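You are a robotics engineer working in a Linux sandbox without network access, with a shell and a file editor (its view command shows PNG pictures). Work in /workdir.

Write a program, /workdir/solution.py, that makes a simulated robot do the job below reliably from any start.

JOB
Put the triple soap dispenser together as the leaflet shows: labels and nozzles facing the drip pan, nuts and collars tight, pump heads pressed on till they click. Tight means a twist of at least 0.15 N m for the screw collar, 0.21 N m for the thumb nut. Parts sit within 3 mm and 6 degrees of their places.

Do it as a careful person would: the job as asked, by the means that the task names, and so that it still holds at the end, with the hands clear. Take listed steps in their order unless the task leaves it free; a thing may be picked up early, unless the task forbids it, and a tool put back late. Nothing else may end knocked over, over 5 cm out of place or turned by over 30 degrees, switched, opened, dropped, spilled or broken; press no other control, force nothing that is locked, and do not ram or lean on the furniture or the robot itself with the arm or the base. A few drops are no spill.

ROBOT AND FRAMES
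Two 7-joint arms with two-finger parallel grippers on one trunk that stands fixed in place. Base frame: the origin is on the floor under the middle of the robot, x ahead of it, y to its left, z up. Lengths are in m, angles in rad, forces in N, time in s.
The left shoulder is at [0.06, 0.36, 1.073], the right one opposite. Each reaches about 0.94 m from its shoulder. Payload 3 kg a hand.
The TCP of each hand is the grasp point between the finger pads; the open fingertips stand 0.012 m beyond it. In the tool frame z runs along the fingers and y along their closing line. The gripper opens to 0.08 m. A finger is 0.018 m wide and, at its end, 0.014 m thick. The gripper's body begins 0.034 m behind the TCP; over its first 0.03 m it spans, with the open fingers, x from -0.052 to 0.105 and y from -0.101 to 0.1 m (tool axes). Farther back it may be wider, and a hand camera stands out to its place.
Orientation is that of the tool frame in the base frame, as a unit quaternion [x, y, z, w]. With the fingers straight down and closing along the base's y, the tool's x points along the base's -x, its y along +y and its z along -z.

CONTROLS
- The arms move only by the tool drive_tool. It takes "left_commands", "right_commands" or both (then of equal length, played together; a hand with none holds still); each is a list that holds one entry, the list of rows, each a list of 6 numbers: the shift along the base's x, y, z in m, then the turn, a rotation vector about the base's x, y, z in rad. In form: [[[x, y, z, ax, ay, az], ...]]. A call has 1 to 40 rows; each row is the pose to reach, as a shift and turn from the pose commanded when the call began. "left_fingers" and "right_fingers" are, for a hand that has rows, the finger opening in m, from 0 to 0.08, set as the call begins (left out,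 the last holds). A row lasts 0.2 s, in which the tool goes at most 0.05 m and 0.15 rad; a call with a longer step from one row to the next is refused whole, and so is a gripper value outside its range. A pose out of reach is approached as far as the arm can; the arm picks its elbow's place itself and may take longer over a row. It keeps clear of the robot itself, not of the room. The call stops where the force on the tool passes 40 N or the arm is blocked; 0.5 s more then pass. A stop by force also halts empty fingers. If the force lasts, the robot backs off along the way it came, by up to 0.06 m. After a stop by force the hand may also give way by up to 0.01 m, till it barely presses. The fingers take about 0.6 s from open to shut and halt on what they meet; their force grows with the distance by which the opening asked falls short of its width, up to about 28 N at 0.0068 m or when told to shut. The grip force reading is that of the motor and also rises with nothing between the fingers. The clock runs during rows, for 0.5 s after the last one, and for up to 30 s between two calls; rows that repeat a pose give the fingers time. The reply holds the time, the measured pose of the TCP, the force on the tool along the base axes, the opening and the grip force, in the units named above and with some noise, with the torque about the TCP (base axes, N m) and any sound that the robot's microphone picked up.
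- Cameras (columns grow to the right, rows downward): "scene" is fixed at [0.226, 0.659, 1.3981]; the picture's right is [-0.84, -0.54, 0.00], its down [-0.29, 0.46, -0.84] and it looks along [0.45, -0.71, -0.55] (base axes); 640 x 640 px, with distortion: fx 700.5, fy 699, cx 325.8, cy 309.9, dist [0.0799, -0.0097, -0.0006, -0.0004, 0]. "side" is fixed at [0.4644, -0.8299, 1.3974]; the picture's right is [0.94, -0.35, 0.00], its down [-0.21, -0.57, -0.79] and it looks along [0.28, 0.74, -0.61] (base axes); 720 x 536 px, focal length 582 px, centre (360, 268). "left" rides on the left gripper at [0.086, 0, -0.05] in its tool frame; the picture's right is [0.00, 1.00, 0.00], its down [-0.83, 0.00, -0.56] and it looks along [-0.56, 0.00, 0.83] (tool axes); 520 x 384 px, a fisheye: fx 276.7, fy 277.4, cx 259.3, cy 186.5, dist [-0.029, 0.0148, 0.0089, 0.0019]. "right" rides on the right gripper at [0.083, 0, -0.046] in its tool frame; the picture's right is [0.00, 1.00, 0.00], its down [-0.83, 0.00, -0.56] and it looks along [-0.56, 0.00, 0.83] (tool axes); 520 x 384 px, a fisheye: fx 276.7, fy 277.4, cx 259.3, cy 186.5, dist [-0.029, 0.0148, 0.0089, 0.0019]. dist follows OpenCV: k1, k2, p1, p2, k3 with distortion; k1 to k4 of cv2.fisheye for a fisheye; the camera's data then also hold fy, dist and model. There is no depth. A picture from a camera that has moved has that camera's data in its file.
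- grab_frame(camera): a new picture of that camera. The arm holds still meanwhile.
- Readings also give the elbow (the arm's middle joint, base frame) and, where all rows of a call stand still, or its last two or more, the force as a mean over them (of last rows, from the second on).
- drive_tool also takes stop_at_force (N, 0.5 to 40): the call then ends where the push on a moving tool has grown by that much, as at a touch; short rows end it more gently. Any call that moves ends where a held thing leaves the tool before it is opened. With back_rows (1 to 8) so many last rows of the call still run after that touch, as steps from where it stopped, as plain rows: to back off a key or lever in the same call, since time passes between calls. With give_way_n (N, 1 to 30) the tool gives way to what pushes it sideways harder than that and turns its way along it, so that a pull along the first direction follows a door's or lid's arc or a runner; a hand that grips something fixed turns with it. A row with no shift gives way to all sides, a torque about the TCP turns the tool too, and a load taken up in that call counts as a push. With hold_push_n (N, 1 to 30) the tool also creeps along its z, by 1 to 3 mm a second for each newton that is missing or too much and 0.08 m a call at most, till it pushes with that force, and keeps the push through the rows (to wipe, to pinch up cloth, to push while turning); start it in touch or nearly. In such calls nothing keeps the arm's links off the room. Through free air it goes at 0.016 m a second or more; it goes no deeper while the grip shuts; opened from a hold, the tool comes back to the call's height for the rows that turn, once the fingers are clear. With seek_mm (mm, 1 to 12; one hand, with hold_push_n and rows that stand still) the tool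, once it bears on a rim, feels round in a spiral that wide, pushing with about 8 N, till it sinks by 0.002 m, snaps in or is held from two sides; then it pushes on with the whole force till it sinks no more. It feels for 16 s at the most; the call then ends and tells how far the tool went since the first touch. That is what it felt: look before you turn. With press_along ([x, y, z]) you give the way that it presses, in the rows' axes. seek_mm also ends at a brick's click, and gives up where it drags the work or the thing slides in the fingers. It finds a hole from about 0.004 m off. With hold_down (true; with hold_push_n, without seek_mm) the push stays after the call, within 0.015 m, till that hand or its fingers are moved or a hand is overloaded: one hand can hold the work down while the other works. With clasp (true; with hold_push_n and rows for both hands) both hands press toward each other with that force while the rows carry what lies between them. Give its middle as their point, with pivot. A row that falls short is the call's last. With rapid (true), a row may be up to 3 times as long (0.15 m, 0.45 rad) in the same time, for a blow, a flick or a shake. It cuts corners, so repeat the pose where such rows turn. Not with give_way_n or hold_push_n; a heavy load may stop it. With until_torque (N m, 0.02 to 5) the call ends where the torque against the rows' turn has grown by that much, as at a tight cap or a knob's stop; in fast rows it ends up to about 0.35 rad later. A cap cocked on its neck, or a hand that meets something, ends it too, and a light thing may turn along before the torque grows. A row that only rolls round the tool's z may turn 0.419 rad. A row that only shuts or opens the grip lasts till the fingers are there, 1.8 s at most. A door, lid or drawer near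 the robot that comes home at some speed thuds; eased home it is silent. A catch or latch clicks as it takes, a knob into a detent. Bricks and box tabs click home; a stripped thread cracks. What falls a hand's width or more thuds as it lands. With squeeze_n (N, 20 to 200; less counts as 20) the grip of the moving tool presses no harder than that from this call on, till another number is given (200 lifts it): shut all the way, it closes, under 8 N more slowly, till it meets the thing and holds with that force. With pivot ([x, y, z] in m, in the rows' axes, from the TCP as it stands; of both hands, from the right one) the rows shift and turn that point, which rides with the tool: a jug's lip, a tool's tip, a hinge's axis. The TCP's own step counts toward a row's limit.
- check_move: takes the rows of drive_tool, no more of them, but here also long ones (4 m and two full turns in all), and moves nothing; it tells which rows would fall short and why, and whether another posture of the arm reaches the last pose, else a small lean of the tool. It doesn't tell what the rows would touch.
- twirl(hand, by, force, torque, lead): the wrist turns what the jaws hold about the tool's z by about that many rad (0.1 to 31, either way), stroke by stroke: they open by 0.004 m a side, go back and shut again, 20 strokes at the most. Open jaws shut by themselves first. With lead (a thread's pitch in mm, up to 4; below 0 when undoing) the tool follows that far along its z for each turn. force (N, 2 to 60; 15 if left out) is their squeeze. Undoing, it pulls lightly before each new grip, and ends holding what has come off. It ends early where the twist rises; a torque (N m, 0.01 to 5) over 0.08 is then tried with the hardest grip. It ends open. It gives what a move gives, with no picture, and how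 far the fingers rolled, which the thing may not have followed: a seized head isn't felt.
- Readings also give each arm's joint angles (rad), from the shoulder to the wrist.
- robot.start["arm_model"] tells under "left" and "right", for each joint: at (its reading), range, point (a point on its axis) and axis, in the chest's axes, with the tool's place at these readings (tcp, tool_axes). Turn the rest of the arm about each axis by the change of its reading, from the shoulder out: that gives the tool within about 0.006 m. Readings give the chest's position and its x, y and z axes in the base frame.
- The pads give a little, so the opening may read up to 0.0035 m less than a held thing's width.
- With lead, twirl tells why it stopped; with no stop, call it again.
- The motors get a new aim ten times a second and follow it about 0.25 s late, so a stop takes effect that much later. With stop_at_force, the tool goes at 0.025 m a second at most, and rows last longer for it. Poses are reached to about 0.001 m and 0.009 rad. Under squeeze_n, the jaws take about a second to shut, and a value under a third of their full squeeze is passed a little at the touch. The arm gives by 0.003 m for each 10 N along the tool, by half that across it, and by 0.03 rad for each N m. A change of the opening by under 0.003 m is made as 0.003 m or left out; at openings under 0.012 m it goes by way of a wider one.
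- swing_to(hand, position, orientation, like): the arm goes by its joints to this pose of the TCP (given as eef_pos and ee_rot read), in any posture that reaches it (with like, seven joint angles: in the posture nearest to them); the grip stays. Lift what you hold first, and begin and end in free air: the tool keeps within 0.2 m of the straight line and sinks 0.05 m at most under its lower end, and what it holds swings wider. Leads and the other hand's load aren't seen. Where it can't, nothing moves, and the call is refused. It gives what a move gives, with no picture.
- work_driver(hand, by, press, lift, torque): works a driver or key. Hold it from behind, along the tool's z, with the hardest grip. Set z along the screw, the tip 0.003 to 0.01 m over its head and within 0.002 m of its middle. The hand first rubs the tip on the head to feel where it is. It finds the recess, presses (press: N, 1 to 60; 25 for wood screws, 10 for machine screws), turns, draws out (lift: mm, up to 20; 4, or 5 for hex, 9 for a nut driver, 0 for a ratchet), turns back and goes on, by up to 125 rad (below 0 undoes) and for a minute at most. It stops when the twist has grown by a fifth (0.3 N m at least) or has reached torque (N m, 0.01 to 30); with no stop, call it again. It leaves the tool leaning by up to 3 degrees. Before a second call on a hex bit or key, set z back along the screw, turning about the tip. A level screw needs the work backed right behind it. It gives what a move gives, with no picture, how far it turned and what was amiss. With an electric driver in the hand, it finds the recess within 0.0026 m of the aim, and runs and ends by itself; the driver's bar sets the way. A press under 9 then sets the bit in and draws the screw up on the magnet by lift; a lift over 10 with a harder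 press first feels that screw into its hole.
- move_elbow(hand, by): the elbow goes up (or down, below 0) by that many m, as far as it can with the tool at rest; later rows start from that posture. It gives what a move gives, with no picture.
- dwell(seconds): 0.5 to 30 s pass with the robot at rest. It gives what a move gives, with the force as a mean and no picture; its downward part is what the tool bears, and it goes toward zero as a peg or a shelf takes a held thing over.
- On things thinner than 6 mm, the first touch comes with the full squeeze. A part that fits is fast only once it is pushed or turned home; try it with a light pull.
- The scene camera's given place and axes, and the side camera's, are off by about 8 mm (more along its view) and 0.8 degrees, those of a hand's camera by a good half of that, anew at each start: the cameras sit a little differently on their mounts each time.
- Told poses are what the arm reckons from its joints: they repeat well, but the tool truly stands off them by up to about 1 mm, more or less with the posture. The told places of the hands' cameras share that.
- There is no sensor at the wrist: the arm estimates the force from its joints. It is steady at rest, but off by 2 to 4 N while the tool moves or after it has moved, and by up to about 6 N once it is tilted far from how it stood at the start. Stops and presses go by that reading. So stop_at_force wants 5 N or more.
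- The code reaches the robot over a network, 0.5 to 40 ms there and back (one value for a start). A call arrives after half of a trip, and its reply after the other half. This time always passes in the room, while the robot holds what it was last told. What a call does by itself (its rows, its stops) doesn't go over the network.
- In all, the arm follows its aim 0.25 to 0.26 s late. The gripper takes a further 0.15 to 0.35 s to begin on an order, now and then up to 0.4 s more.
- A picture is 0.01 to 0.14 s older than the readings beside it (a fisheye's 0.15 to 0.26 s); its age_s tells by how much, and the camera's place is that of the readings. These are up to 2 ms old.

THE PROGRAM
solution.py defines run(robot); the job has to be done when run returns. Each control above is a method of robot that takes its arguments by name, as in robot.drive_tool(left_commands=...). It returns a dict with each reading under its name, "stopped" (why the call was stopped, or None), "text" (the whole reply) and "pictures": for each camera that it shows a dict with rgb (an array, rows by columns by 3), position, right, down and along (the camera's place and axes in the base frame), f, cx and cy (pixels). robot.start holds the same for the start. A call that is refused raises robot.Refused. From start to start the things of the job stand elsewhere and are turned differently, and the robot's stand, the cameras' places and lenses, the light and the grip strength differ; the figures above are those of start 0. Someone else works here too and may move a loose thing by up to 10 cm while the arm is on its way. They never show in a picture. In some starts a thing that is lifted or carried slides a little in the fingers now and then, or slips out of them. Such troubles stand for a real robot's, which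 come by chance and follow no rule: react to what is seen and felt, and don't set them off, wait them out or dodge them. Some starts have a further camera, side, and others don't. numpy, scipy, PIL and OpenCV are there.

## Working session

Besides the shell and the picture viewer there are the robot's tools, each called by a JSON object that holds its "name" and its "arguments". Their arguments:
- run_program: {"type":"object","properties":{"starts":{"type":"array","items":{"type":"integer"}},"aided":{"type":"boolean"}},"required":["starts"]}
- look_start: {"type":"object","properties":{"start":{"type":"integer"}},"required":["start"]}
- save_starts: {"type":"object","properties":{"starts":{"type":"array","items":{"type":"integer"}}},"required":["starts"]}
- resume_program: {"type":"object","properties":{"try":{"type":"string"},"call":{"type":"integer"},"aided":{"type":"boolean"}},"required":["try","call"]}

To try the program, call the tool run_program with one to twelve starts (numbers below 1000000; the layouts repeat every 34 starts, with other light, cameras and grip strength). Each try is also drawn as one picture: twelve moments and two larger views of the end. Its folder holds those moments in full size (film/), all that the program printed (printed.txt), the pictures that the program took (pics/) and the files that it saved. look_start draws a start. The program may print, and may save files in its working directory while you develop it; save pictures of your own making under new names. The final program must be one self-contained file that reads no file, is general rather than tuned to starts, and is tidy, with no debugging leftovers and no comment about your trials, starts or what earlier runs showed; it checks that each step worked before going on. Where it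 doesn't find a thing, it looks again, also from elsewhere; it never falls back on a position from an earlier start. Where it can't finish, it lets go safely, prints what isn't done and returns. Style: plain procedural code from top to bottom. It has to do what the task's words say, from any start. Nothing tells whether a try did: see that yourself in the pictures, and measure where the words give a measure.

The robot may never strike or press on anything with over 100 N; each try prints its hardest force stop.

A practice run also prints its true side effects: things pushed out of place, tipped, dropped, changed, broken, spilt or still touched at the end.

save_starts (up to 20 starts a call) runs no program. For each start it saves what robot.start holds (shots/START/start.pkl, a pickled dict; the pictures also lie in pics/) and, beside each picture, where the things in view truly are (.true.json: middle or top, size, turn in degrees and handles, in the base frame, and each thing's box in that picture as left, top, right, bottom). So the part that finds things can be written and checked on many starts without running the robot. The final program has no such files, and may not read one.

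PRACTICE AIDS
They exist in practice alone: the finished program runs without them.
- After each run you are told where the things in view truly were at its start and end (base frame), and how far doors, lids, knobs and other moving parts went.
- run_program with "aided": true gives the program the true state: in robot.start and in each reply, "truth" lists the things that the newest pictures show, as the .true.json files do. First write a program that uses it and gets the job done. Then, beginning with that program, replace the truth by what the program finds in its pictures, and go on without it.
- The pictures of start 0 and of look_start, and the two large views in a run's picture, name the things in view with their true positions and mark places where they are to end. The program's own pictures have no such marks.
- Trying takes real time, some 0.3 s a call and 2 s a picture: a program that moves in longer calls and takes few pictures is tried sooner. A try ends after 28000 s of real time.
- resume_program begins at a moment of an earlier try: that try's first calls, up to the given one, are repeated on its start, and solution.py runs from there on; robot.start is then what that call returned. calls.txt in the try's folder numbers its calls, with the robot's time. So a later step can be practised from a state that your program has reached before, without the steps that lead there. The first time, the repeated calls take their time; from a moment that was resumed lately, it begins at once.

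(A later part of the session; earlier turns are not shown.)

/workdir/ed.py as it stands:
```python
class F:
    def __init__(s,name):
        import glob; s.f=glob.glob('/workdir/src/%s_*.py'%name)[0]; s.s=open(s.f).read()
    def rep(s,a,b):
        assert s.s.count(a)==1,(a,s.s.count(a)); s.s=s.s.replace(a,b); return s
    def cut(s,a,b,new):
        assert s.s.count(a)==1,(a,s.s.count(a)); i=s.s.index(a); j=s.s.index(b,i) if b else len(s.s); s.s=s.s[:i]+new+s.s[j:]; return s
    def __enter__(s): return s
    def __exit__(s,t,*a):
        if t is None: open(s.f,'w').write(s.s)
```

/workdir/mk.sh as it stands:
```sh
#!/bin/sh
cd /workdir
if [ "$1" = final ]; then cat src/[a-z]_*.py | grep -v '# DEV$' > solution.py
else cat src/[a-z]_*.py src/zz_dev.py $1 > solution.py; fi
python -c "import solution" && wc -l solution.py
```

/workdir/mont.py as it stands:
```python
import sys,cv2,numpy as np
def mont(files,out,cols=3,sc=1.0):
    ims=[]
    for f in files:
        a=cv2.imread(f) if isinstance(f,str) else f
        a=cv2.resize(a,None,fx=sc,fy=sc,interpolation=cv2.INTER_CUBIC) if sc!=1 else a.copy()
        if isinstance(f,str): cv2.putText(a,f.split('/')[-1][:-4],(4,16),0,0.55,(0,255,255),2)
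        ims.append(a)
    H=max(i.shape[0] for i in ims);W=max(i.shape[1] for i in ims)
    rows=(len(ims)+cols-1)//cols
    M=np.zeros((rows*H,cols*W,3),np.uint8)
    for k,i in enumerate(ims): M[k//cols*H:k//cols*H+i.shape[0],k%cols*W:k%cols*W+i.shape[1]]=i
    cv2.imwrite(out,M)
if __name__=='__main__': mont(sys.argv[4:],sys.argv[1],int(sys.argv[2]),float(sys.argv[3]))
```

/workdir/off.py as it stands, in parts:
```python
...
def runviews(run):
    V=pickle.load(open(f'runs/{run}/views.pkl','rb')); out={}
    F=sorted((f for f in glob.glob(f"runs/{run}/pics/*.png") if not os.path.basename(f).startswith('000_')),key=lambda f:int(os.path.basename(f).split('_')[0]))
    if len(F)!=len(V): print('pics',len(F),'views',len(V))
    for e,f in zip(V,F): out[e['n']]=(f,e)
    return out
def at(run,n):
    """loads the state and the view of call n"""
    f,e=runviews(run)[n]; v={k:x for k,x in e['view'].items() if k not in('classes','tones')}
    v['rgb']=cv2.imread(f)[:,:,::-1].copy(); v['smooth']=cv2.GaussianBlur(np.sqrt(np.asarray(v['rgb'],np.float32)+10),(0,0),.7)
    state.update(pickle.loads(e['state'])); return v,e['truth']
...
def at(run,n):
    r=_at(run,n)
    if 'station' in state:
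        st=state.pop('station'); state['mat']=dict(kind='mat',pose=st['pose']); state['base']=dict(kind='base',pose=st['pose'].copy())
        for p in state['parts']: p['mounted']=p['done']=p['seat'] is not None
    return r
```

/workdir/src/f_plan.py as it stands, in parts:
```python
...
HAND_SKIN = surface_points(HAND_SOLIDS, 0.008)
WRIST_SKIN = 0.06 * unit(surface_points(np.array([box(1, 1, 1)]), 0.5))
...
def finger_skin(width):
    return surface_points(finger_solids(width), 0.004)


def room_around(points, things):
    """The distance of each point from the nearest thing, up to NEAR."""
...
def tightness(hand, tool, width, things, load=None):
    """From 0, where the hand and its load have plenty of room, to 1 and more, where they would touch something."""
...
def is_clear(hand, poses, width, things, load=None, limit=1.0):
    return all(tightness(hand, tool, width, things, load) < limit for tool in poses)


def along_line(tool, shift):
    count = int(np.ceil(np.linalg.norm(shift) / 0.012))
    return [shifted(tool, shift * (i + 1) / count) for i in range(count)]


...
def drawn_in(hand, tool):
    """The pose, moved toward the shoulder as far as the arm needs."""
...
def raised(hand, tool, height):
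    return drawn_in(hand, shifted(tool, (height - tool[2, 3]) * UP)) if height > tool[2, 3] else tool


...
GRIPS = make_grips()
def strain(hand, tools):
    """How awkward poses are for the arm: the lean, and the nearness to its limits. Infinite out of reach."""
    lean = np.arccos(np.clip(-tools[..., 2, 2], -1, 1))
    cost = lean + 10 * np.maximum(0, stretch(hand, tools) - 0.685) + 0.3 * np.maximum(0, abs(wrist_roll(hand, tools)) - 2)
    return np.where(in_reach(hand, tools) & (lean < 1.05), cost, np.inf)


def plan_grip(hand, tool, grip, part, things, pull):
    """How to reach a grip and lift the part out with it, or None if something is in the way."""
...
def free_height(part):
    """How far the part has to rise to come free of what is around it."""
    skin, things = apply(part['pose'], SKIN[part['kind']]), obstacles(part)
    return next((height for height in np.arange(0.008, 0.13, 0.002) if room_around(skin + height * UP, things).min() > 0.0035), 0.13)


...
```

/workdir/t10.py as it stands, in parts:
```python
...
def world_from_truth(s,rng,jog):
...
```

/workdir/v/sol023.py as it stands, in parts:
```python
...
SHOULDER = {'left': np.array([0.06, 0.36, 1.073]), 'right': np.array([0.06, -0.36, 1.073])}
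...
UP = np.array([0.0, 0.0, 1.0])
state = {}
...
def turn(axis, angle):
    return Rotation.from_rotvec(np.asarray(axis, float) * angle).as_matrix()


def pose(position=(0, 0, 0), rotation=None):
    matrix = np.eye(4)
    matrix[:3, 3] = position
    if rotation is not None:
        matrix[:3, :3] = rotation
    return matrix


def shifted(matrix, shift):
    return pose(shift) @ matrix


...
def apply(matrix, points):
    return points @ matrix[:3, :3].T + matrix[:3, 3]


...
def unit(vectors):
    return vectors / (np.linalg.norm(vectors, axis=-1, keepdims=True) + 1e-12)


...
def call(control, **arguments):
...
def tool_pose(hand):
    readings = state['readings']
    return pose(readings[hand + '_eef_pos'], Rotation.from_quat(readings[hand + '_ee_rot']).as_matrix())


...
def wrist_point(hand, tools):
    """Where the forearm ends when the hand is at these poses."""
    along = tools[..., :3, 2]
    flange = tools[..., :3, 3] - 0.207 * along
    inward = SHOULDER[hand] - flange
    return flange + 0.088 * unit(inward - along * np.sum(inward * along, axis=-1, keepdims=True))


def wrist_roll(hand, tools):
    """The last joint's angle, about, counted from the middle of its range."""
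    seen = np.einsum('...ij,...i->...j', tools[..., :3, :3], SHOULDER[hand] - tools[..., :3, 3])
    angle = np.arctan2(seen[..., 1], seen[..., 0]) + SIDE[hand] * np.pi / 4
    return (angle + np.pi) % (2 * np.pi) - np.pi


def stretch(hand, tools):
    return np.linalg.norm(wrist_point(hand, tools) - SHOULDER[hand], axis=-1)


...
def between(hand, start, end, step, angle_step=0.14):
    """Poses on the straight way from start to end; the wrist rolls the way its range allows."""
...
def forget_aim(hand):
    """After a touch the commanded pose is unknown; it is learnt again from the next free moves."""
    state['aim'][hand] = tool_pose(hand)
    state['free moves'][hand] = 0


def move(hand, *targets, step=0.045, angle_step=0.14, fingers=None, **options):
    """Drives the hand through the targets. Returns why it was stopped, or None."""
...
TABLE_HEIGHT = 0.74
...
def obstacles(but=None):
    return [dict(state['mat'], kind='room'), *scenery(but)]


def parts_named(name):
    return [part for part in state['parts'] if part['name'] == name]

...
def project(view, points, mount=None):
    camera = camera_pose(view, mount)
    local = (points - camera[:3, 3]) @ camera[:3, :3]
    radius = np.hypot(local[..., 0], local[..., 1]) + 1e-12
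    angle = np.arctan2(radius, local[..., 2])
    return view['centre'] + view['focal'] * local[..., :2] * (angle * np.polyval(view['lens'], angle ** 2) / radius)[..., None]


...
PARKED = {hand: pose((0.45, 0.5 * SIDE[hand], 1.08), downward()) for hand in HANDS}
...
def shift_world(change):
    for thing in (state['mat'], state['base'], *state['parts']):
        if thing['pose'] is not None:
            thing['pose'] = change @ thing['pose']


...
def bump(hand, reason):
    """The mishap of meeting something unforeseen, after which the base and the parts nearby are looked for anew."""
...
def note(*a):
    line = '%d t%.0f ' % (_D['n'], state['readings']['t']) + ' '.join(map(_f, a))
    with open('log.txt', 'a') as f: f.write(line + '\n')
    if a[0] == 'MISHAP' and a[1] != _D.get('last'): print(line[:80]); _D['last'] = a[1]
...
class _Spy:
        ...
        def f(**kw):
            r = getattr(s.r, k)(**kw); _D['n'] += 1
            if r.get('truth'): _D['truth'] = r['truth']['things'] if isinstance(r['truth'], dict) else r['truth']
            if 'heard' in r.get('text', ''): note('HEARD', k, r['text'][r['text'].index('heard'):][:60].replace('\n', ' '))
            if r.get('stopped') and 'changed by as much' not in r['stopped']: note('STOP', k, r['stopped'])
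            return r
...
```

```bash
cd /workdir && python - <<'E'
from ed import F
with F('b') as f:
    f.rep("def in_reach(hand, tools):",'''def wrist_bend(hand, tools):
    """How far the hand stays from lining up with the forearm, where the wrist would flip, while it leans over to these poses."""
    reach = wrist_point(hand, tools) - SHOULDER[hand]
    length = np.linalg.norm(reach, axis=-1, keepdims=True)
    slope = np.arccos(np.minimum(1, (length ** 2 + 0.0476) / (0.786 * length))) + 0.21 - np.arcsin(reach[..., 2:] / length)
    forearm, lean = unit(reach[..., :2]) * np.cos(slope), tools[..., :2, 2]
    along = np.sum(forearm * lean, axis=-1, keepdims=True) / (np.sum(lean ** 2, axis=-1, keepdims=True) + 1e-9)
    return np.linalg.norm(forearm - np.clip(along, 0, 1) * lean, axis=-1)


def in_reach(hand, tools):''')
with F('f') as f:
    f.cut("    height = min(start[2, 3], end[2, 3]) if load","# ------",'''    stops = [start, end]
    if max(start[2, 2], end[2, 2]) > -0.87:
        straight = between(hand, start, end, 0.03)
        halfway = straight[len(straight) // 2]
        stops.insert(1, drawn_in(hand, pose(halfway[:3, 3], swing(halfway[:3, 2], -UP) @ halfway[:3, :3])))
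    height = min(start[2, 3], end[2, 3]) if load is not None else TABLE_HEIGHT + 0.18
    while height < 1.2:
        corners = [raised(hand, tool, height) for tool in stops]
        poses = [tool for leg in zip(corners, corners[1:]) for tool in between(hand, *leg, 0.012, 0.07)]
        if is_clear(hand, corners[:1] + poses, width, things, load, 0.01):
            break
        height += 0.02
    return [raised(hand, tool, height + 0.015) for tool in stops] + [end]


''')
    f.rep('''with room to spare."""''','''with room to spare.

    A hand that leans far at either end comes upright on the way, which keeps the wrist from flipping."""''')
    f.rep('''    cost = lean + 10 * np.maximum(0, stretch(hand, tools) - 0.685) + 0.3 * np.maximum(0, abs(wrist_roll(hand, tools)) - 2)
    return np.where(in_reach(hand, tools) & (lean < 1.05), cost, np.inf)''','''    bend = wrist_bend(hand, tools)
    cost = (lean + 10 * np.maximum(0, stretch(hand, tools) - 0.685) + 0.3 * np.maximum(0, abs(wrist_roll(hand, tools)) - 2)
            + 3 * np.maximum(0, 0.4 - bend))
    return np.where(in_reach(hand, tools) & (lean < 1.05) & (bend > 0.2), cost, np.inf)''')
    f.rep("for b in (0, 15, -15, 28, -28)], both + steep, backs=(0, 0.003))","for b in (0, 15, -15, 28, -28)], both + steep, backs=(0, 0.003, 0.007, 0.01))")
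    f.rep("(0, 180), both + steep, 0.4)]","(0, 180), both + steep, 0.4, (0, 0.005))]")
with F('a') as f:
    f.rep("def downward(",'''def swing(one, other):
    """The shortest turn that takes one direction to the other."""
    axis = np.cross(one, other)
    return turn(unit(axis), np.arctan2(np.linalg.norm(axis), one @ other))


def downward(''')
with F('g') as f:
    f.rep('''def travel(hand, target, fingers=None):
    """Takes the empty hand over everything to the target."""
''','''def unwind(hand):
    """Swings the arm, high above the table, back to its parking place and its usual posture."""
    tool = tool_pose(hand)
    move(hand, raised(hand, tool, PARKED[hand][2, 3]), pose((0.5, tool[1, 3], PARKED[hand][2, 3]), tool[:3, :3]))
    call('swing_to', hand=hand, position=PARKED[hand][:3, 3].tolist(), orientation=[0, 1, 0, 0], like=[0, -0.5, 0, 2.4, 0, 1.2, 0])
    forget_aim(hand)
    state['tangled'] = False


def travel(hand, target, fingers=None):
    """Takes the empty hand over everything to the target."""
    if hand == state['hand'] and (state['tangled'] or state['readings'][hand + '_joint angles'][5] < 0):
        unwind(hand)
''')
    f.rep('''        state['setbacks'].append((hand, target))
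''','''        state['setbacks'].append((hand, target))
        state['tangled'] = True
''')
    f.rep('''    tool = next((tool for tool in tools if is_clear(hand, along_line(shifted(tool, 0.055 * UP), -0.048 * UP), 0, things, limit=0.2)), None)''','''    tool = next((tool for tool in tools if is_clear(hand, along_line(shifted(tool, 0.07 * UP), -0.063 * UP), 0, things, limit=0.2)), None)''')
    f.rep('''    travel(hand, shifted(tool, 0.06 * UP), fingers=0)
    move(hand, shifted(tool, 0.014 * UP), step=0.02, stop_at_force=8)
    for _ in range(3):
        stopped = move(hand, shifted(tool, -0.012 * UP), step=0.002, stop_at_force=6)
        error = (tool_pose(hand) - tool)[2, 3]
        note('touch', hand, error, tool[:3, 3], state['readings'][hand + '_ft_force'])  # DEV
        if stopped and abs(error) < 0.01:
            state['mount'][hand][:3] -= error * np.array([0, -0.559, 0.829])
            state['bias'][hand] += error * UP
            shift_world(pose(error * UP))
            move(hand, shifted(tool, 0.06 * UP), step=0.02)
            return True
    raise bump(hand, 'the fingers did not touch down where they should')
''','''    travel(hand, shifted(tool, 0.07 * UP), fingers=0)
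    move(hand, shifted(tool, 0.024 * UP), step=0.02, stop_at_force=8)
    errors = [np.inf]
    for _ in range(4):
        if not move(hand, shifted(tool, -0.022 * UP), step=0.002, stop_at_force=6):
            break
        errors.append((tool_pose(hand) - tool)[2, 3])
        note('touch', hand, errors[-1], tool[:3, 3])  # DEV
        if abs(errors[-1] - errors[-2]) < 0.0008:
            state['mount'][hand][:3] -= errors[-1] * np.array([0, -0.559, 0.829])
            state['bias'][hand] += errors[-1] * UP
            shift_world(pose(errors[-1] * UP))
            move(hand, shifted(tool, 0.07 * UP), step=0.02)
            return True
        move(hand, shifted(tool_pose(hand), 0.004 * UP))
    raise bump(hand, 'the fingers did not touch down where they should')
''')
with F('z') as f:
    f.rep("'base doubted': False,","'base doubted': False, 'tangled': False,")
with F('b') as f:
    f.cut("    axis = np.cross(start[:3, 2], end[:3, 2])","    roll = np.arctan2",'''    tilt = Rotation.from_matrix(swing(start[:3, 2], end[:3, 2])).as_rotvec()
    rest = (turn(tilt, 1) @ start[:3, :3]).T @ end[:3, :3]
''')
    f.rep("np.hypot(roll, swing)","np.hypot(roll, np.linalg.norm(tilt))").rep("turn(unit(axis), swing * part)","turn(tilt, part)")
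E
./mk.sh; sed -i 's/^    p\[.part.\].update(done=True,mounted=True); print/    p["part"].update(done=True,mounted=True); print/' t10.py; time (python t10.py 17 30 67 > v/p1.txt & python t10.py 8 2 13 > v/p2.txt; wait); cat v/p1.txt v/p2.txt | tr '|' '\n' | grep -E '==|FAIL|CLEAR|s:|[3-5][0-9]>'
```

```text
1793 solution.py
== 17 0.0
 park r23>23s:2.1 
 sham l0>0s:4.1 l55>35s:2.5 l0>0:0.0 (4s)
 head CLEAR FAIL!!! [ 0.062 -0.253] 111 
== 30 -0.1
 park r12>12s:1.4 
== 67 0.0
 park r23>23s:2.1 
 sham l0>0s:3.4 l55>35:2.3 (5s)
 head CLEAR FAIL!!! [-0.05  -0.272] 14 
== 8 -0.1
 park r12>12s:1.4 
 cond l0>0s:3.0 l56>35:2.0 (3s)
 head r30>30:2.0 
== 2 0.0
 park r23>23s:2.1 
 cond l0>0s:3.4 l36>57:2.4 (4s)
 sham l0>0s:3.6 l55>35:2.4 (5s)
 head r0>0s:0.9 l0>0:0.1 (6s)
== 13 0.0
 park r23>23s:2.1 
 body l0>0s:4.1 l33>57s:2.6 r0>0:0.0 
real	1m1.294s
user	1m49.300s
sys	0m0.602s
```

```bash
cd /workdir && cat > t21.py <<'E'
from t10 import *
for s,xy in ((17,(.062,-.253)),(67,(-.05,-.272))):
    world_from_truth(s,np.random.default_rng(s),.4*(s>33)); inv=np.linalg.inv(state['mat']['pose'])
    part=min(parts_named('head'),key=lambda p:np.linalg.norm((inv@p['pose'])[:2,3]-xy)); state['parts']=[part]
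    things=obstacles(part); out=[]; print(s,(inv@part['pose'])[:3,3],'rise',free_height(part))
    for g in GRIPS['head']:
        hand='right'; a=part['pose']@g['tool']
        if np.isfinite(strain(hand,a)):
            t=tightness(hand,a,g['open'],things)
            body=np.vstack([apply(a, HAND_SKIN), wrist_point(hand, a) + WRIST_SKIN])
            out.append((t,g['width'],g['open'],g['tool'][:3,3].round(3),float(strain(hand,a)),a[:3,2].round(2),'fing',1000*room_around(apply(a,finger_skin(round(g['open'],3))),things).min(),'body',1000*room_around(body,things).min(),t<1 and plan_grip(hand,a,g,part,things,free_height(part)) is not None))
    for e in sorted(out,key=lambda e:e[0])[:6]: print('  ',*[round(x,3) if isinstance(x,float) else x for x in e])
E
python t21.py
```

```text
17 [ 0.0618 -0.2533  0.    ] rise 0.092
   1.037 0.023 0.037 [-0.007  0.002  0.022] 1.082 [-0.07  0.7  -0.71] fing 6.947 body 1.481 False
   1.037 0.023 0.037 [-0.006  0.003  0.022] 0.861 [ 0.09  0.7  -0.71] fing 2.424 body 1.481 False
   1.037 0.023 0.029 [-0.007  0.002  0.022] 1.082 [-0.07  0.7  -0.71] fing 6.108 body 1.481 False
   1.037 0.023 0.029 [-0.006  0.003  0.022] 0.861 [ 0.09  0.7  -0.71] fing 2.408 body 1.481 False
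   1.189 0.023 0.037 [-0.005  0.001  0.02 ] 1.082 [-0.07  0.7  -0.71] fing 5.101 body -0.64 False
   1.189 0.023 0.037 [-0.004  0.002  0.02 ] 0.861 [ 0.09  0.7  -0.71] fing 0.407 body -0.64 False
67 [-0.0496 -0.2718  0.    ] rise 0.008
   1.019 0.063 0.077 [-0.02  -0.007  0.02 ] 0.524 [-0.13  0.48 -0.87] fing 0.904 body 11.488 False
   1.019 0.063 0.069 [-0.02  -0.007  0.02 ] 0.524 [-0.13  0.48 -0.87] fing 0.904 body 11.488 False
   1.043 0.063 0.077 [-0.02  -0.006  0.02 ] 0.419 [-0.1   0.39 -0.91] fing 0.787 body 14.196 False
   1.043 0.063 0.069 [-0.02  -0.006  0.02 ] 0.419 [-0.1   0.39 -0.91] fing 0.787 body 14.196 False
   1.043 0.063 0.077 [-0.02  -0.007  0.02 ] 0.611 [-0.15  0.55 -0.82] fing 0.784 body 1.536 False
   1.053 0.063 0.077 [-0.02  -0.006  0.021] 0.314 [-0.08  0.3  -0.95] fing 0.737 body 6.961 False
```

```bash
cd /workdir && cat > t22.py <<'E'
from off import *
ims=[]
for run,n in (('023_start4',48),('023_start3',48),('023_start5',23),('023_start7',48)):
    R=runviews(run); v,T=at(run,sorted(R)[20]); mat=state['mat']['pose']
    n=[k for k in sorted(R) if k<=n][-6 if n==48 else -6]; mt=dict(state['mount']); v,T=at(run,n); state['mount']=mt
    a=v['rgb'][:,:,::-1].copy()
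    for y in (-.26,-.22,.22,.26):
        P=apply(mat,np.array([(0.138+.575*z,y,z) for z in np.arange(-.01,.26,.004)])); 
        for q in project(v,P): cv2.circle(a,(int(q[0]),int(q[1])),0,(0,0,255) if abs(y)>.25 else (255,0,0),-1)
    ims.append(a)
cv2.imwrite('v/o.png',np.vstack([np.hstack(ims[:2]),np.hstack(ims[2:])]))
E
python t22.py
```

```text
(no output)
```

View /workdir/v/o.png

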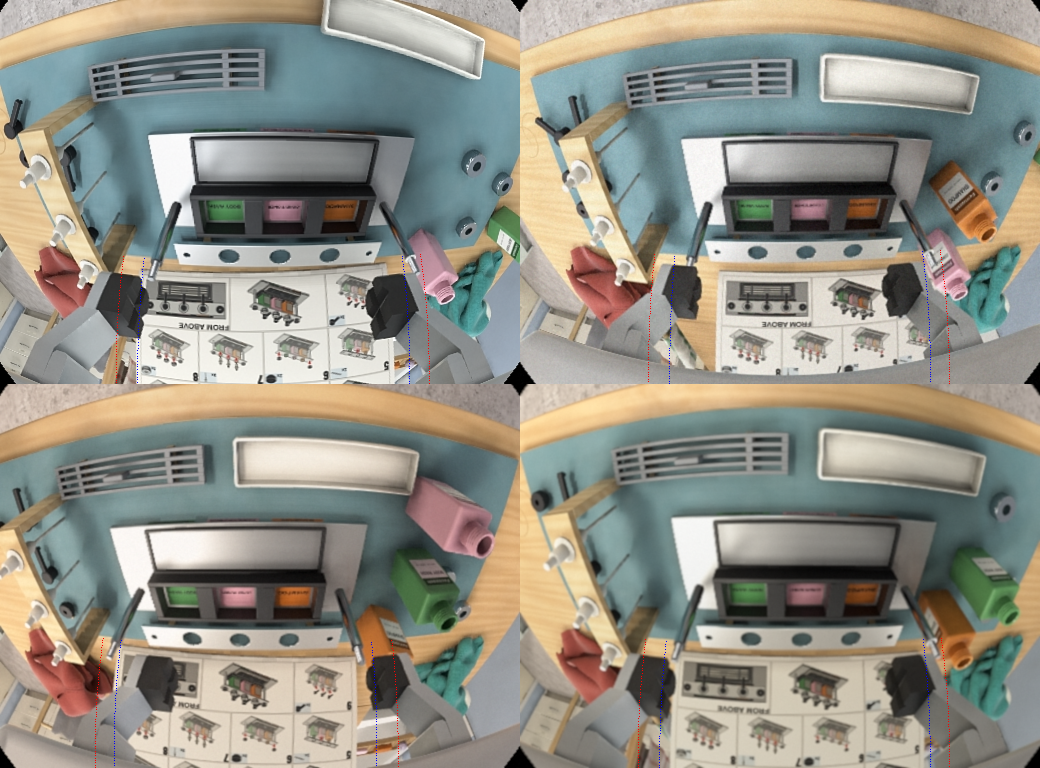

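```bash
cd /workdir && wc -l src/*.py && cat src/a_head.py src/b_move.py src/c_shapes.py
```

```text
   65 src/a_head.py
  105 src/b_move.py
  177 src/c_shapes.py
  199 src/d_camera.py
  250 src/e_find.py
  275 src/f_plan.py
  255 src/g_look.py
  366 src/h_act.py
   51 src/z_main.py
   50 src/zz_dev.py
 1793 total
"""Assembles the triple soap dispenser with two arms, guided by the hand cameras."""
import functools
import itertools

import cv2
import numpy as np
from scipy.optimize import least_squares
from scipy.spatial.transform import Rotation

HANDS = ('left', 'right')
SHOULDER = {'left': np.array([0.06, 0.36, 1.073]), 'right': np.array([0.06, -0.36, 1.073])}
SIDE = {'left': 1, 'right': -1}
LONGEST_STRETCH = 0.714
UP = np.array([0.0, 0.0, 1.0])

state = {}


# ---------------------------------------------------------------- poses

def turn(axis, angle):
    return Rotation.from_rotvec(np.asarray(axis, float) * angle).as_matrix()


def pose(position=(0, 0, 0), rotation=None):
    matrix = np.eye(4)
    matrix[:3, 3] = position
    if rotation is not None:
        matrix[:3, :3] = rotation
    return matrix


def shifted(matrix, shift):
    return pose(shift) @ matrix


def nudged(matrix, step):
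    """The pose after a shift and a turn, both given in its own axes."""
    return matrix @ pose(step[:3], Rotation.from_rotvec(step[3:]).as_matrix())


def apply(matrix, points):
    return points @ matrix[:3, :3].T + matrix[:3, 3]


def gap(a, b):
    """Distance and angle between two poses."""
    cosine = (np.trace(a[:3, :3].T @ b[:3, :3]) - 1) / 2
    return np.linalg.norm(a[:3, 3] - b[:3, 3]), np.arccos(np.clip(cosine, -1, 1))


def unit(vectors):
    return vectors / (np.linalg.norm(vectors, axis=-1, keepdims=True) + 1e-12)


def swing(one, other):
    """The shortest turn that takes one direction to the other."""
    axis = np.cross(one, other)
    return turn(unit(axis), np.arctan2(np.linalg.norm(axis), one @ other))


def downward(yaw=0.0, lean=0.0):
    """Tool axes with the fingers down; at yaw 0 the camera is on the robot's side, and lean lowers it."""
    return turn(UP, yaw) @ turn((0, 1, 0), -lean) @ np.diag([-1.0, 1.0, -1.0])


# ---------------------------------------------------------------- arms

class Mishap(Exception):
    """A step did not go as planned."""


class Slip(Mishap):
    """The part has left the fingers."""


def call(control, **arguments):
    try:
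        reply = getattr(state['robot'], control)(**arguments)
    except state['robot'].Refused as refusal:
        raise Mishap(str(refusal)) from refusal
    state['readings'].update(reply)
    return reply


def tool_pose(hand):
    readings = state['readings']
    return pose(readings[hand + '_eef_pos'], Rotation.from_quat(readings[hand + '_ee_rot']).as_matrix())


def opening(hand):
    return state['readings'][hand + '_width']


def wrist_point(hand, tools):
    """Where the forearm ends when the hand is at these poses."""
    along = tools[..., :3, 2]
    flange = tools[..., :3, 3] - 0.207 * along
    inward = SHOULDER[hand] - flange
    return flange + 0.088 * unit(inward - along * np.sum(inward * along, axis=-1, keepdims=True))


def wrist_roll(hand, tools):
    """The last joint's angle, about, counted from the middle of its range."""
    seen = np.einsum('...ij,...i->...j', tools[..., :3, :3], SHOULDER[hand] - tools[..., :3, 3])
    angle = np.arctan2(seen[..., 1], seen[..., 0]) + SIDE[hand] * np.pi / 4
    return (angle + np.pi) % (2 * np.pi) - np.pi


def stretch(hand, tools):
    return np.linalg.norm(wrist_point(hand, tools) - SHOULDER[hand], axis=-1)


def wrist_bend(hand, tools):
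    """How far the hand stays from lining up with the forearm, where the wrist would flip, while it leans over to these poses."""
    reach = wrist_point(hand, tools) - SHOULDER[hand]
    length = np.linalg.norm(reach, axis=-1, keepdims=True)
    slope = np.arccos(np.minimum(1, (length ** 2 + 0.0476) / (0.786 * length))) + 0.21 - np.arcsin(reach[..., 2:] / length)
    forearm, lean = unit(reach[..., :2]) * np.cos(slope), tools[..., :2, 2]
    along = np.sum(forearm * lean, axis=-1, keepdims=True) / (np.sum(lean ** 2, axis=-1, keepdims=True) + 1e-9)
    return np.linalg.norm(forearm - np.clip(along, 0, 1) * lean, axis=-1)


def in_reach(hand, tools):
    return (stretch(hand, tools) < LONGEST_STRETCH) & (abs(wrist_roll(hand, tools)) < 2.7)


def between(hand, start, end, step, angle_step=0.14):
    """Poses on the straight way from start to end; the wrist rolls the way its range allows."""
    tilt = Rotation.from_matrix(swing(start[:3, 2], end[:3, 2])).as_rotvec()
    rest = (turn(tilt, 1) @ start[:3, :3]).T @ end[:3, :3]
    roll = np.arctan2(rest[1, 0], rest[0, 0])
    roll += 2 * np.pi * round((wrist_roll(hand, start) - wrist_roll(hand, end) - roll) / (2 * np.pi))
    count = int(max(1, np.ceil(gap(start, end)[0] / step), np.ceil(np.hypot(roll, np.linalg.norm(tilt)) / angle_step)))
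    return [pose(start[:3, 3] + part * (end[:3, 3] - start[:3, 3]),
                 turn(tilt, part) @ start[:3, :3] @ turn(UP, roll * part))
            for part in np.arange(1, count + 1) / count]


def as_rows(start, poses):
    return [[*map(float, p[:3, 3] - start[:3, 3]),
             *map(float, Rotation.from_matrix(p[:3, :3] @ start[:3, :3].T).as_rotvec())] for p in poses]


def forget_aim(hand):
    """After a touch the commanded pose is unknown; it is learnt again from the next free moves."""
    state['aim'][hand] = tool_pose(hand)
    state['free moves'][hand] = 0


def move(hand, *targets, step=0.045, angle_step=0.14, fingers=None, **options):
    """Drives the hand through the targets. Returns why it was stopped, or None."""
    poses = []
    for start, end in zip((state['aim'][hand], *targets), targets):
        poses += between(hand, start, end, step, angle_step)
    if fingers is not None:
        options[hand + '_fingers'] = float(fingers)
    for first in range(0, len(poses), 20):
        chunk = poses[first:first + 20]
        reply = call('drive_tool', **{hand + '_commands': [as_rows(state['aim'][hand], chunk)]}, **options)
        state['aim'][hand] = chunk[-1]
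        if reply['stopped']:
            forget_aim(hand)
            return reply['stopped']
    state['free moves'][hand] += 1
    miss = np.linalg.inv(targets[-1]) @ tool_pose(hand)
    trust = 1.0 if gap(np.eye(4), miss)[0] > 0.002 else max(0.25, 1 / state['free moves'][hand])
    state['aim'][hand] = nudged(targets[-1], trust * np.r_[miss[:3, 3], Rotation.from_matrix(miss[:3, :3]).as_rotvec()])
    return None


# ---------------------------------------------------------------- shapes
# A solid is [centre x, y, z, half size x, y, z, round]; round ones are cylinders along z.
# A shape's 'solids' hide and collide; its 'outline' holds the edges that show well in a picture.

def box(x, y, z):
    ranges = np.array([r if np.ndim(r) else (-r, r) for r in (x, y, z)], float)
    return [*ranges.mean(1), *(np.ptp(ranges, axis=1) / 2), 0]


def cylinder(radius, z, x=0.0, y=0.0):
    return [x, y, np.mean(z), radius, radius, np.ptp(z) / 2, 1]


def top_of(solid):
    return [*solid[:2], solid[2] + solid[5], *solid[3:5], 0, solid[6]]


def ring(radius, z, y=0.0):
    return cylinder(radius, (z, z), y=y)


def shape(outlined, plain=(), marks=()):
    return dict(outline=np.array([*outlined, *marks]), solids=np.array([*outlined, *plain]))


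TABLE_HEIGHT = 0.74
MAT_THICKNESS = 0.009
POCKETS = {'shampoo': 0.07, 'conditioner': 0.0, 'body wash': -0.07}
POSTS = (-0.13, 0.13)
HOLDERS = {'pump': [(x, -0.223, 0.104) for x in (-0.111, -0.045, 0.021)], 'bar': [(0.083, 0, 0.012)], 'grate': [(-0.16, -0.114, 0.01)]}
PEGS = [(x, -0.29) for x in (-0.115, -0.025, 0.065)] + [(x, -0.35) for x in (-0.045, 0.045)]
MAT = box((-0.2045, 0.1135), 0.379, (-MAT_THICKNESS, 0))
TABLE = box((-0.245, 0.4), 0.6, (-0.04, -MAT_THICKNESS))
LEAFLET = [box((0.138 + 0.575 * z, 0.4), 0.26, (z, z + 0.03)) for z in np.arange(-0.01, 0.26, 0.03)]
CLOTHS = [box((0.16, 0.4), 0.55, (-MAT_THICKNESS, 0.025)), box((0.2, 0.4), 0.55, (0.025, 0.08))]
PLATE = box((-0.095, 0.035), 0.15, (0, 0.0115))
BLOCK = box(0.031, 0.105, (0.0135, 0.034))
SUPPORTS = [*[box((-0.179, -0.139), (y - 0.0035, y + 0.0035), (0, 0.01)) for y in (-0.169, -0.059)],
            *[box((0.058, 0.108), (y - 0.0035, y + 0.0035), (0, 0.012)) for y in (-0.1, 0.1)]]
RACK = box((-0.146, 0.055), (-0.241, -0.205), (0.097, 0.1045))
PAN = box(0.0248, 0.0952, (0, 0.0177))
GRATE = box(0.0198, 0.0902, (0, 0.0105))
TAB = box(0.0026, 0.012, (0.01, 0.028))
BAR = box(0.0222, 0.1452, (0, 0.0061))

# The base's frame lies under its middle pocket, with x away from the drip pan; the mat's lies where the base is set out.
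# A part's frame lies under its middle, with the label or nozzle toward -x.
SHAPES = {
    'base': shape([BLOCK, *[cylinder(0.006, (0.0125, 0.105), y=y) for y in POSTS],
                   *[cylinder(0.0035, (0.105, 0.1257), y=y) for y in POSTS]], [PLATE], [top_of(PLATE)]),
    'mat': shape([RACK], [*SUPPORTS, *[cylinder(0.0035, (0, 0.008), x, y) for x, y in PEGS],
                          *[box((x, x + 0.01), (-0.241, -0.205), (0, 0.097)) for x in (-0.146, 0.045)]], [top_of(MAT)]),
    'room': shape([], [MAT, TABLE, *CLOTHS, *LEAFLET]),
    'pan': shape([PAN], marks=[box(0.0222, 0.0926, (0.0177, 0.0177))]),
    'grate': shape([], [GRATE, TAB], [top_of(GRATE), top_of(TAB), *[box(0.0162, (y - 0.003, y + 0.003), (0.0105, 0.0105)) for y in (-0.055, 0.055)],
                                      box(0.0163, 0.0847, (0.0105, 0.0105))]),
    'flask': shape([box(0.0234, 0.0234, (0, 0.0912)), cylinder(0.0128, (0.093, 0.1163))], marks=[ring(0.0091, 0.116)]),
    'bar': shape([], [BAR], [top_of(BAR), *[ring(0.0139, 0.0061, y) for y in POCKETS.values()], *[ring(0.0038, 0.0061, y) for y in POSTS]]),
    'nut': shape([cylinder(0.0139, (0.007, 0.0175))], [cylinder(0.008, (0, 0.007))], [ring(0.0041, 0.0172)]),
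    'pump': shape([cylinder(0.0074, (-0.027, 0)), cylinder(0.0127, (0, 0.003)), cylinder(0.0069, (0.003, 0.0185)),
                   cylinder(0.0038, (0.0185, 0.03)), cylinder(0.0022, (-0.1, -0.037))]),
    'collar': shape([cylinder(0.0179, (0, 0.017))], marks=[ring(0.007, 0.0175)]),
    'head': shape([cylinder(0.01, (0, 0.016)), cylinder(0.012, (0.0163, 0.0195)), box((-0.0517, -0.012), 0.0042, (0.014, 0.0195))],
                  [cylinder(0.0025, (0.01, 0.014), x=-0.047)]),
}
SHAPES['base on mat'] = {key: np.vstack([SHAPES['base'][key], SHAPES['mat'][key]]) for key in ('outline', 'solids')}


def finger_solids(width):
    return np.array([box(x, sorted((side * (width / 2 + inner), side * (width / 2 + outer))), z)
                     for side in (1, -1) for x, inner, outer, z in
                     ((0.009, 0, 0.0145, (-0.008, 0.012)), (0.01, 0.002, 0.021, (-0.02, -0.008)),
                      (0.011, 0.006, 0.028, (-0.034, -0.02)))])


FINGERTIP = 0.0125
CAMERA = np.array([0.085, 0, -0.048])
HAND_SOLIDS = np.array([box(0.021, 0.101, (-0.06, -0.034)), box(0.032, 0.101, (-0.112, -0.06)),
                        box((-0.053, -0.02), 0.015, (-0.087, -0.042)), box((0.02, 0.112), 0.014, (-0.085, -0.045)),
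                        cylinder(0.046, (-0.25, -0.112))])


def distance_to(solids, points):
    """Distance of each point from the nearest solid, below zero inside."""
    offset = abs(points[:, None] - solids[:, :3])
    is_round = solids[:, 6] > 0
    offset[:, is_round, 0] = np.hypot(offset[:, is_round, 0], offset[:, is_round, 1])
    offset[:, is_round, 1] = 0
    beyond = offset - solids[:, 3:6]
    return (np.linalg.norm(np.maximum(beyond, 0), axis=2) + np.minimum(beyond.max(2), 0)).min(1)


def hidden_by(solids, points, eye):
    """Tells for each point whether a solid lies between it and the eye."""
    start = points[:, None] - solids[:, :3]
    ray = (eye - points)[:, None] + 1e-9
    half = solids[:, 3:6] - 0.0004
    a, b = (-half - start) / ray, (half - start) / ray
    near, far = np.minimum(a, b).max(2), np.maximum(a, b).min(2)
    flat = np.sum(ray[..., :2] ** 2, axis=2)
    middle = -np.sum(start[..., :2] * ray[..., :2], axis=2) / flat
    chord = middle ** 2 - (np.sum(start[..., :2] ** 2, axis=2) - half[:, 0] ** 2) / flat
    reach = np.where(solids[:, 6] > 0, np.sign(chord) * np.sqrt(abs(chord)), np.inf)
    return (np.maximum(np.maximum(near, middle - reach), 0) < np.minimum(np.minimum(far, middle + reach), 1)).any(1)


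def line_samples(a, b, spacing):
    length = np.linalg.norm(b - a)
    count = int(np.clip(length / spacing, 1, 24))
    return np.c_[a + (b - a) * (np.arange(count)[:, None] + 0.5) / count, np.tile((b - a) / length, (count, 1))]


def ring_samples(x, y, z, radius, spacing):
    angles = np.linspace(0, 2 * np.pi, int(max(8, 2 * np.pi * radius / spacing)), endpoint=False)
    cos, sin = np.cos(angles), np.sin(angles)
    return np.c_[x + radius * cos, y + radius * sin, z + 0 * cos, -sin, cos, 0 * cos]


def edge_samples(kind, eye, spacing):
    """Points and tangents on the edges of a shape as seen from the eye, all in its own frame."""
    samples = []
    for solid in SHAPES[kind]['outline']:
        centre, half = solid[:3], solid[3:6]
        if solid[6] and not half[2]:
            samples.append(ring_samples(*centre, half[0], spacing))
        elif solid[6]:
            samples += [ring_samples(*centre[:2], centre[2] + end * half[2], half[0], spacing) for end in (1, -1)]
            toward = eye[:2] - centre[:2]
            for side in (1, -1):
                angle = np.arctan2(toward[1], toward[0]) + side * np.arccos(min(1, half[0] / np.linalg.norm(toward)))
                rim = centre + half[0] * np.array([np.cos(angle), np.sin(angle), 0])
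                samples.append(line_samples(rim - half * UP, rim + half * UP, spacing))
        else:
            for axis, first, second in itertools.product(range(3), (1, -1), (1, -1)):
                a, b = (np.roll((end, first, second), axis) for end in (-0.92, 0.92))
                if half[2] or a[2] == 1:
                    samples.append(line_samples(centre + half * a, centre + half * b, spacing))
    return np.vstack(samples)


def surface_points(solids, spacing):
    """Points all over the outside of the solids."""
    parts = []
    for solid in solids:
        axes = [np.linspace(-1, 1, 1 + int(np.ceil(2 * half / spacing))) for half in solid[3:6]]
        points = np.stack(np.meshgrid(*axes), axis=-1).reshape(-1, 3)
        points = points[abs(points).max(1) == 1]
        if solid[6]:
            points[:, :2] = unit(points[:, :2]) * abs(points[:, :2]).max(1, keepdims=True)
        parts.append(solid[:3] + points * solid[3:6])
    points = np.vstack(parts)
    return points[distance_to(solids, points) > -1e-4]


SKIN = {kind: surface_points(SHAPES[kind]['solids'], 0.004) for kind in ('pan', 'grate', 'flask', 'bar', 'nut', 'pump', 'collar', 'head')}


def middle(thing):
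    return apply(thing['pose'], SHAPES[thing['kind']]['solids'][0, :3])


def known_parts(but=None):
    return [part for part in state['parts'] if not part['lost'] and (but is None or part['number'] != but['number'])]


def scenery(but=None):
    """What can hide a part from the cameras."""
    return [state['mat'], state['base'], *known_parts(but)]


def obstacles(but=None):
    return [dict(state['mat'], kind='room'), *scenery(but)]


def parts_named(name):
    return [part for part in state['parts'] if part['name'] == name]
```

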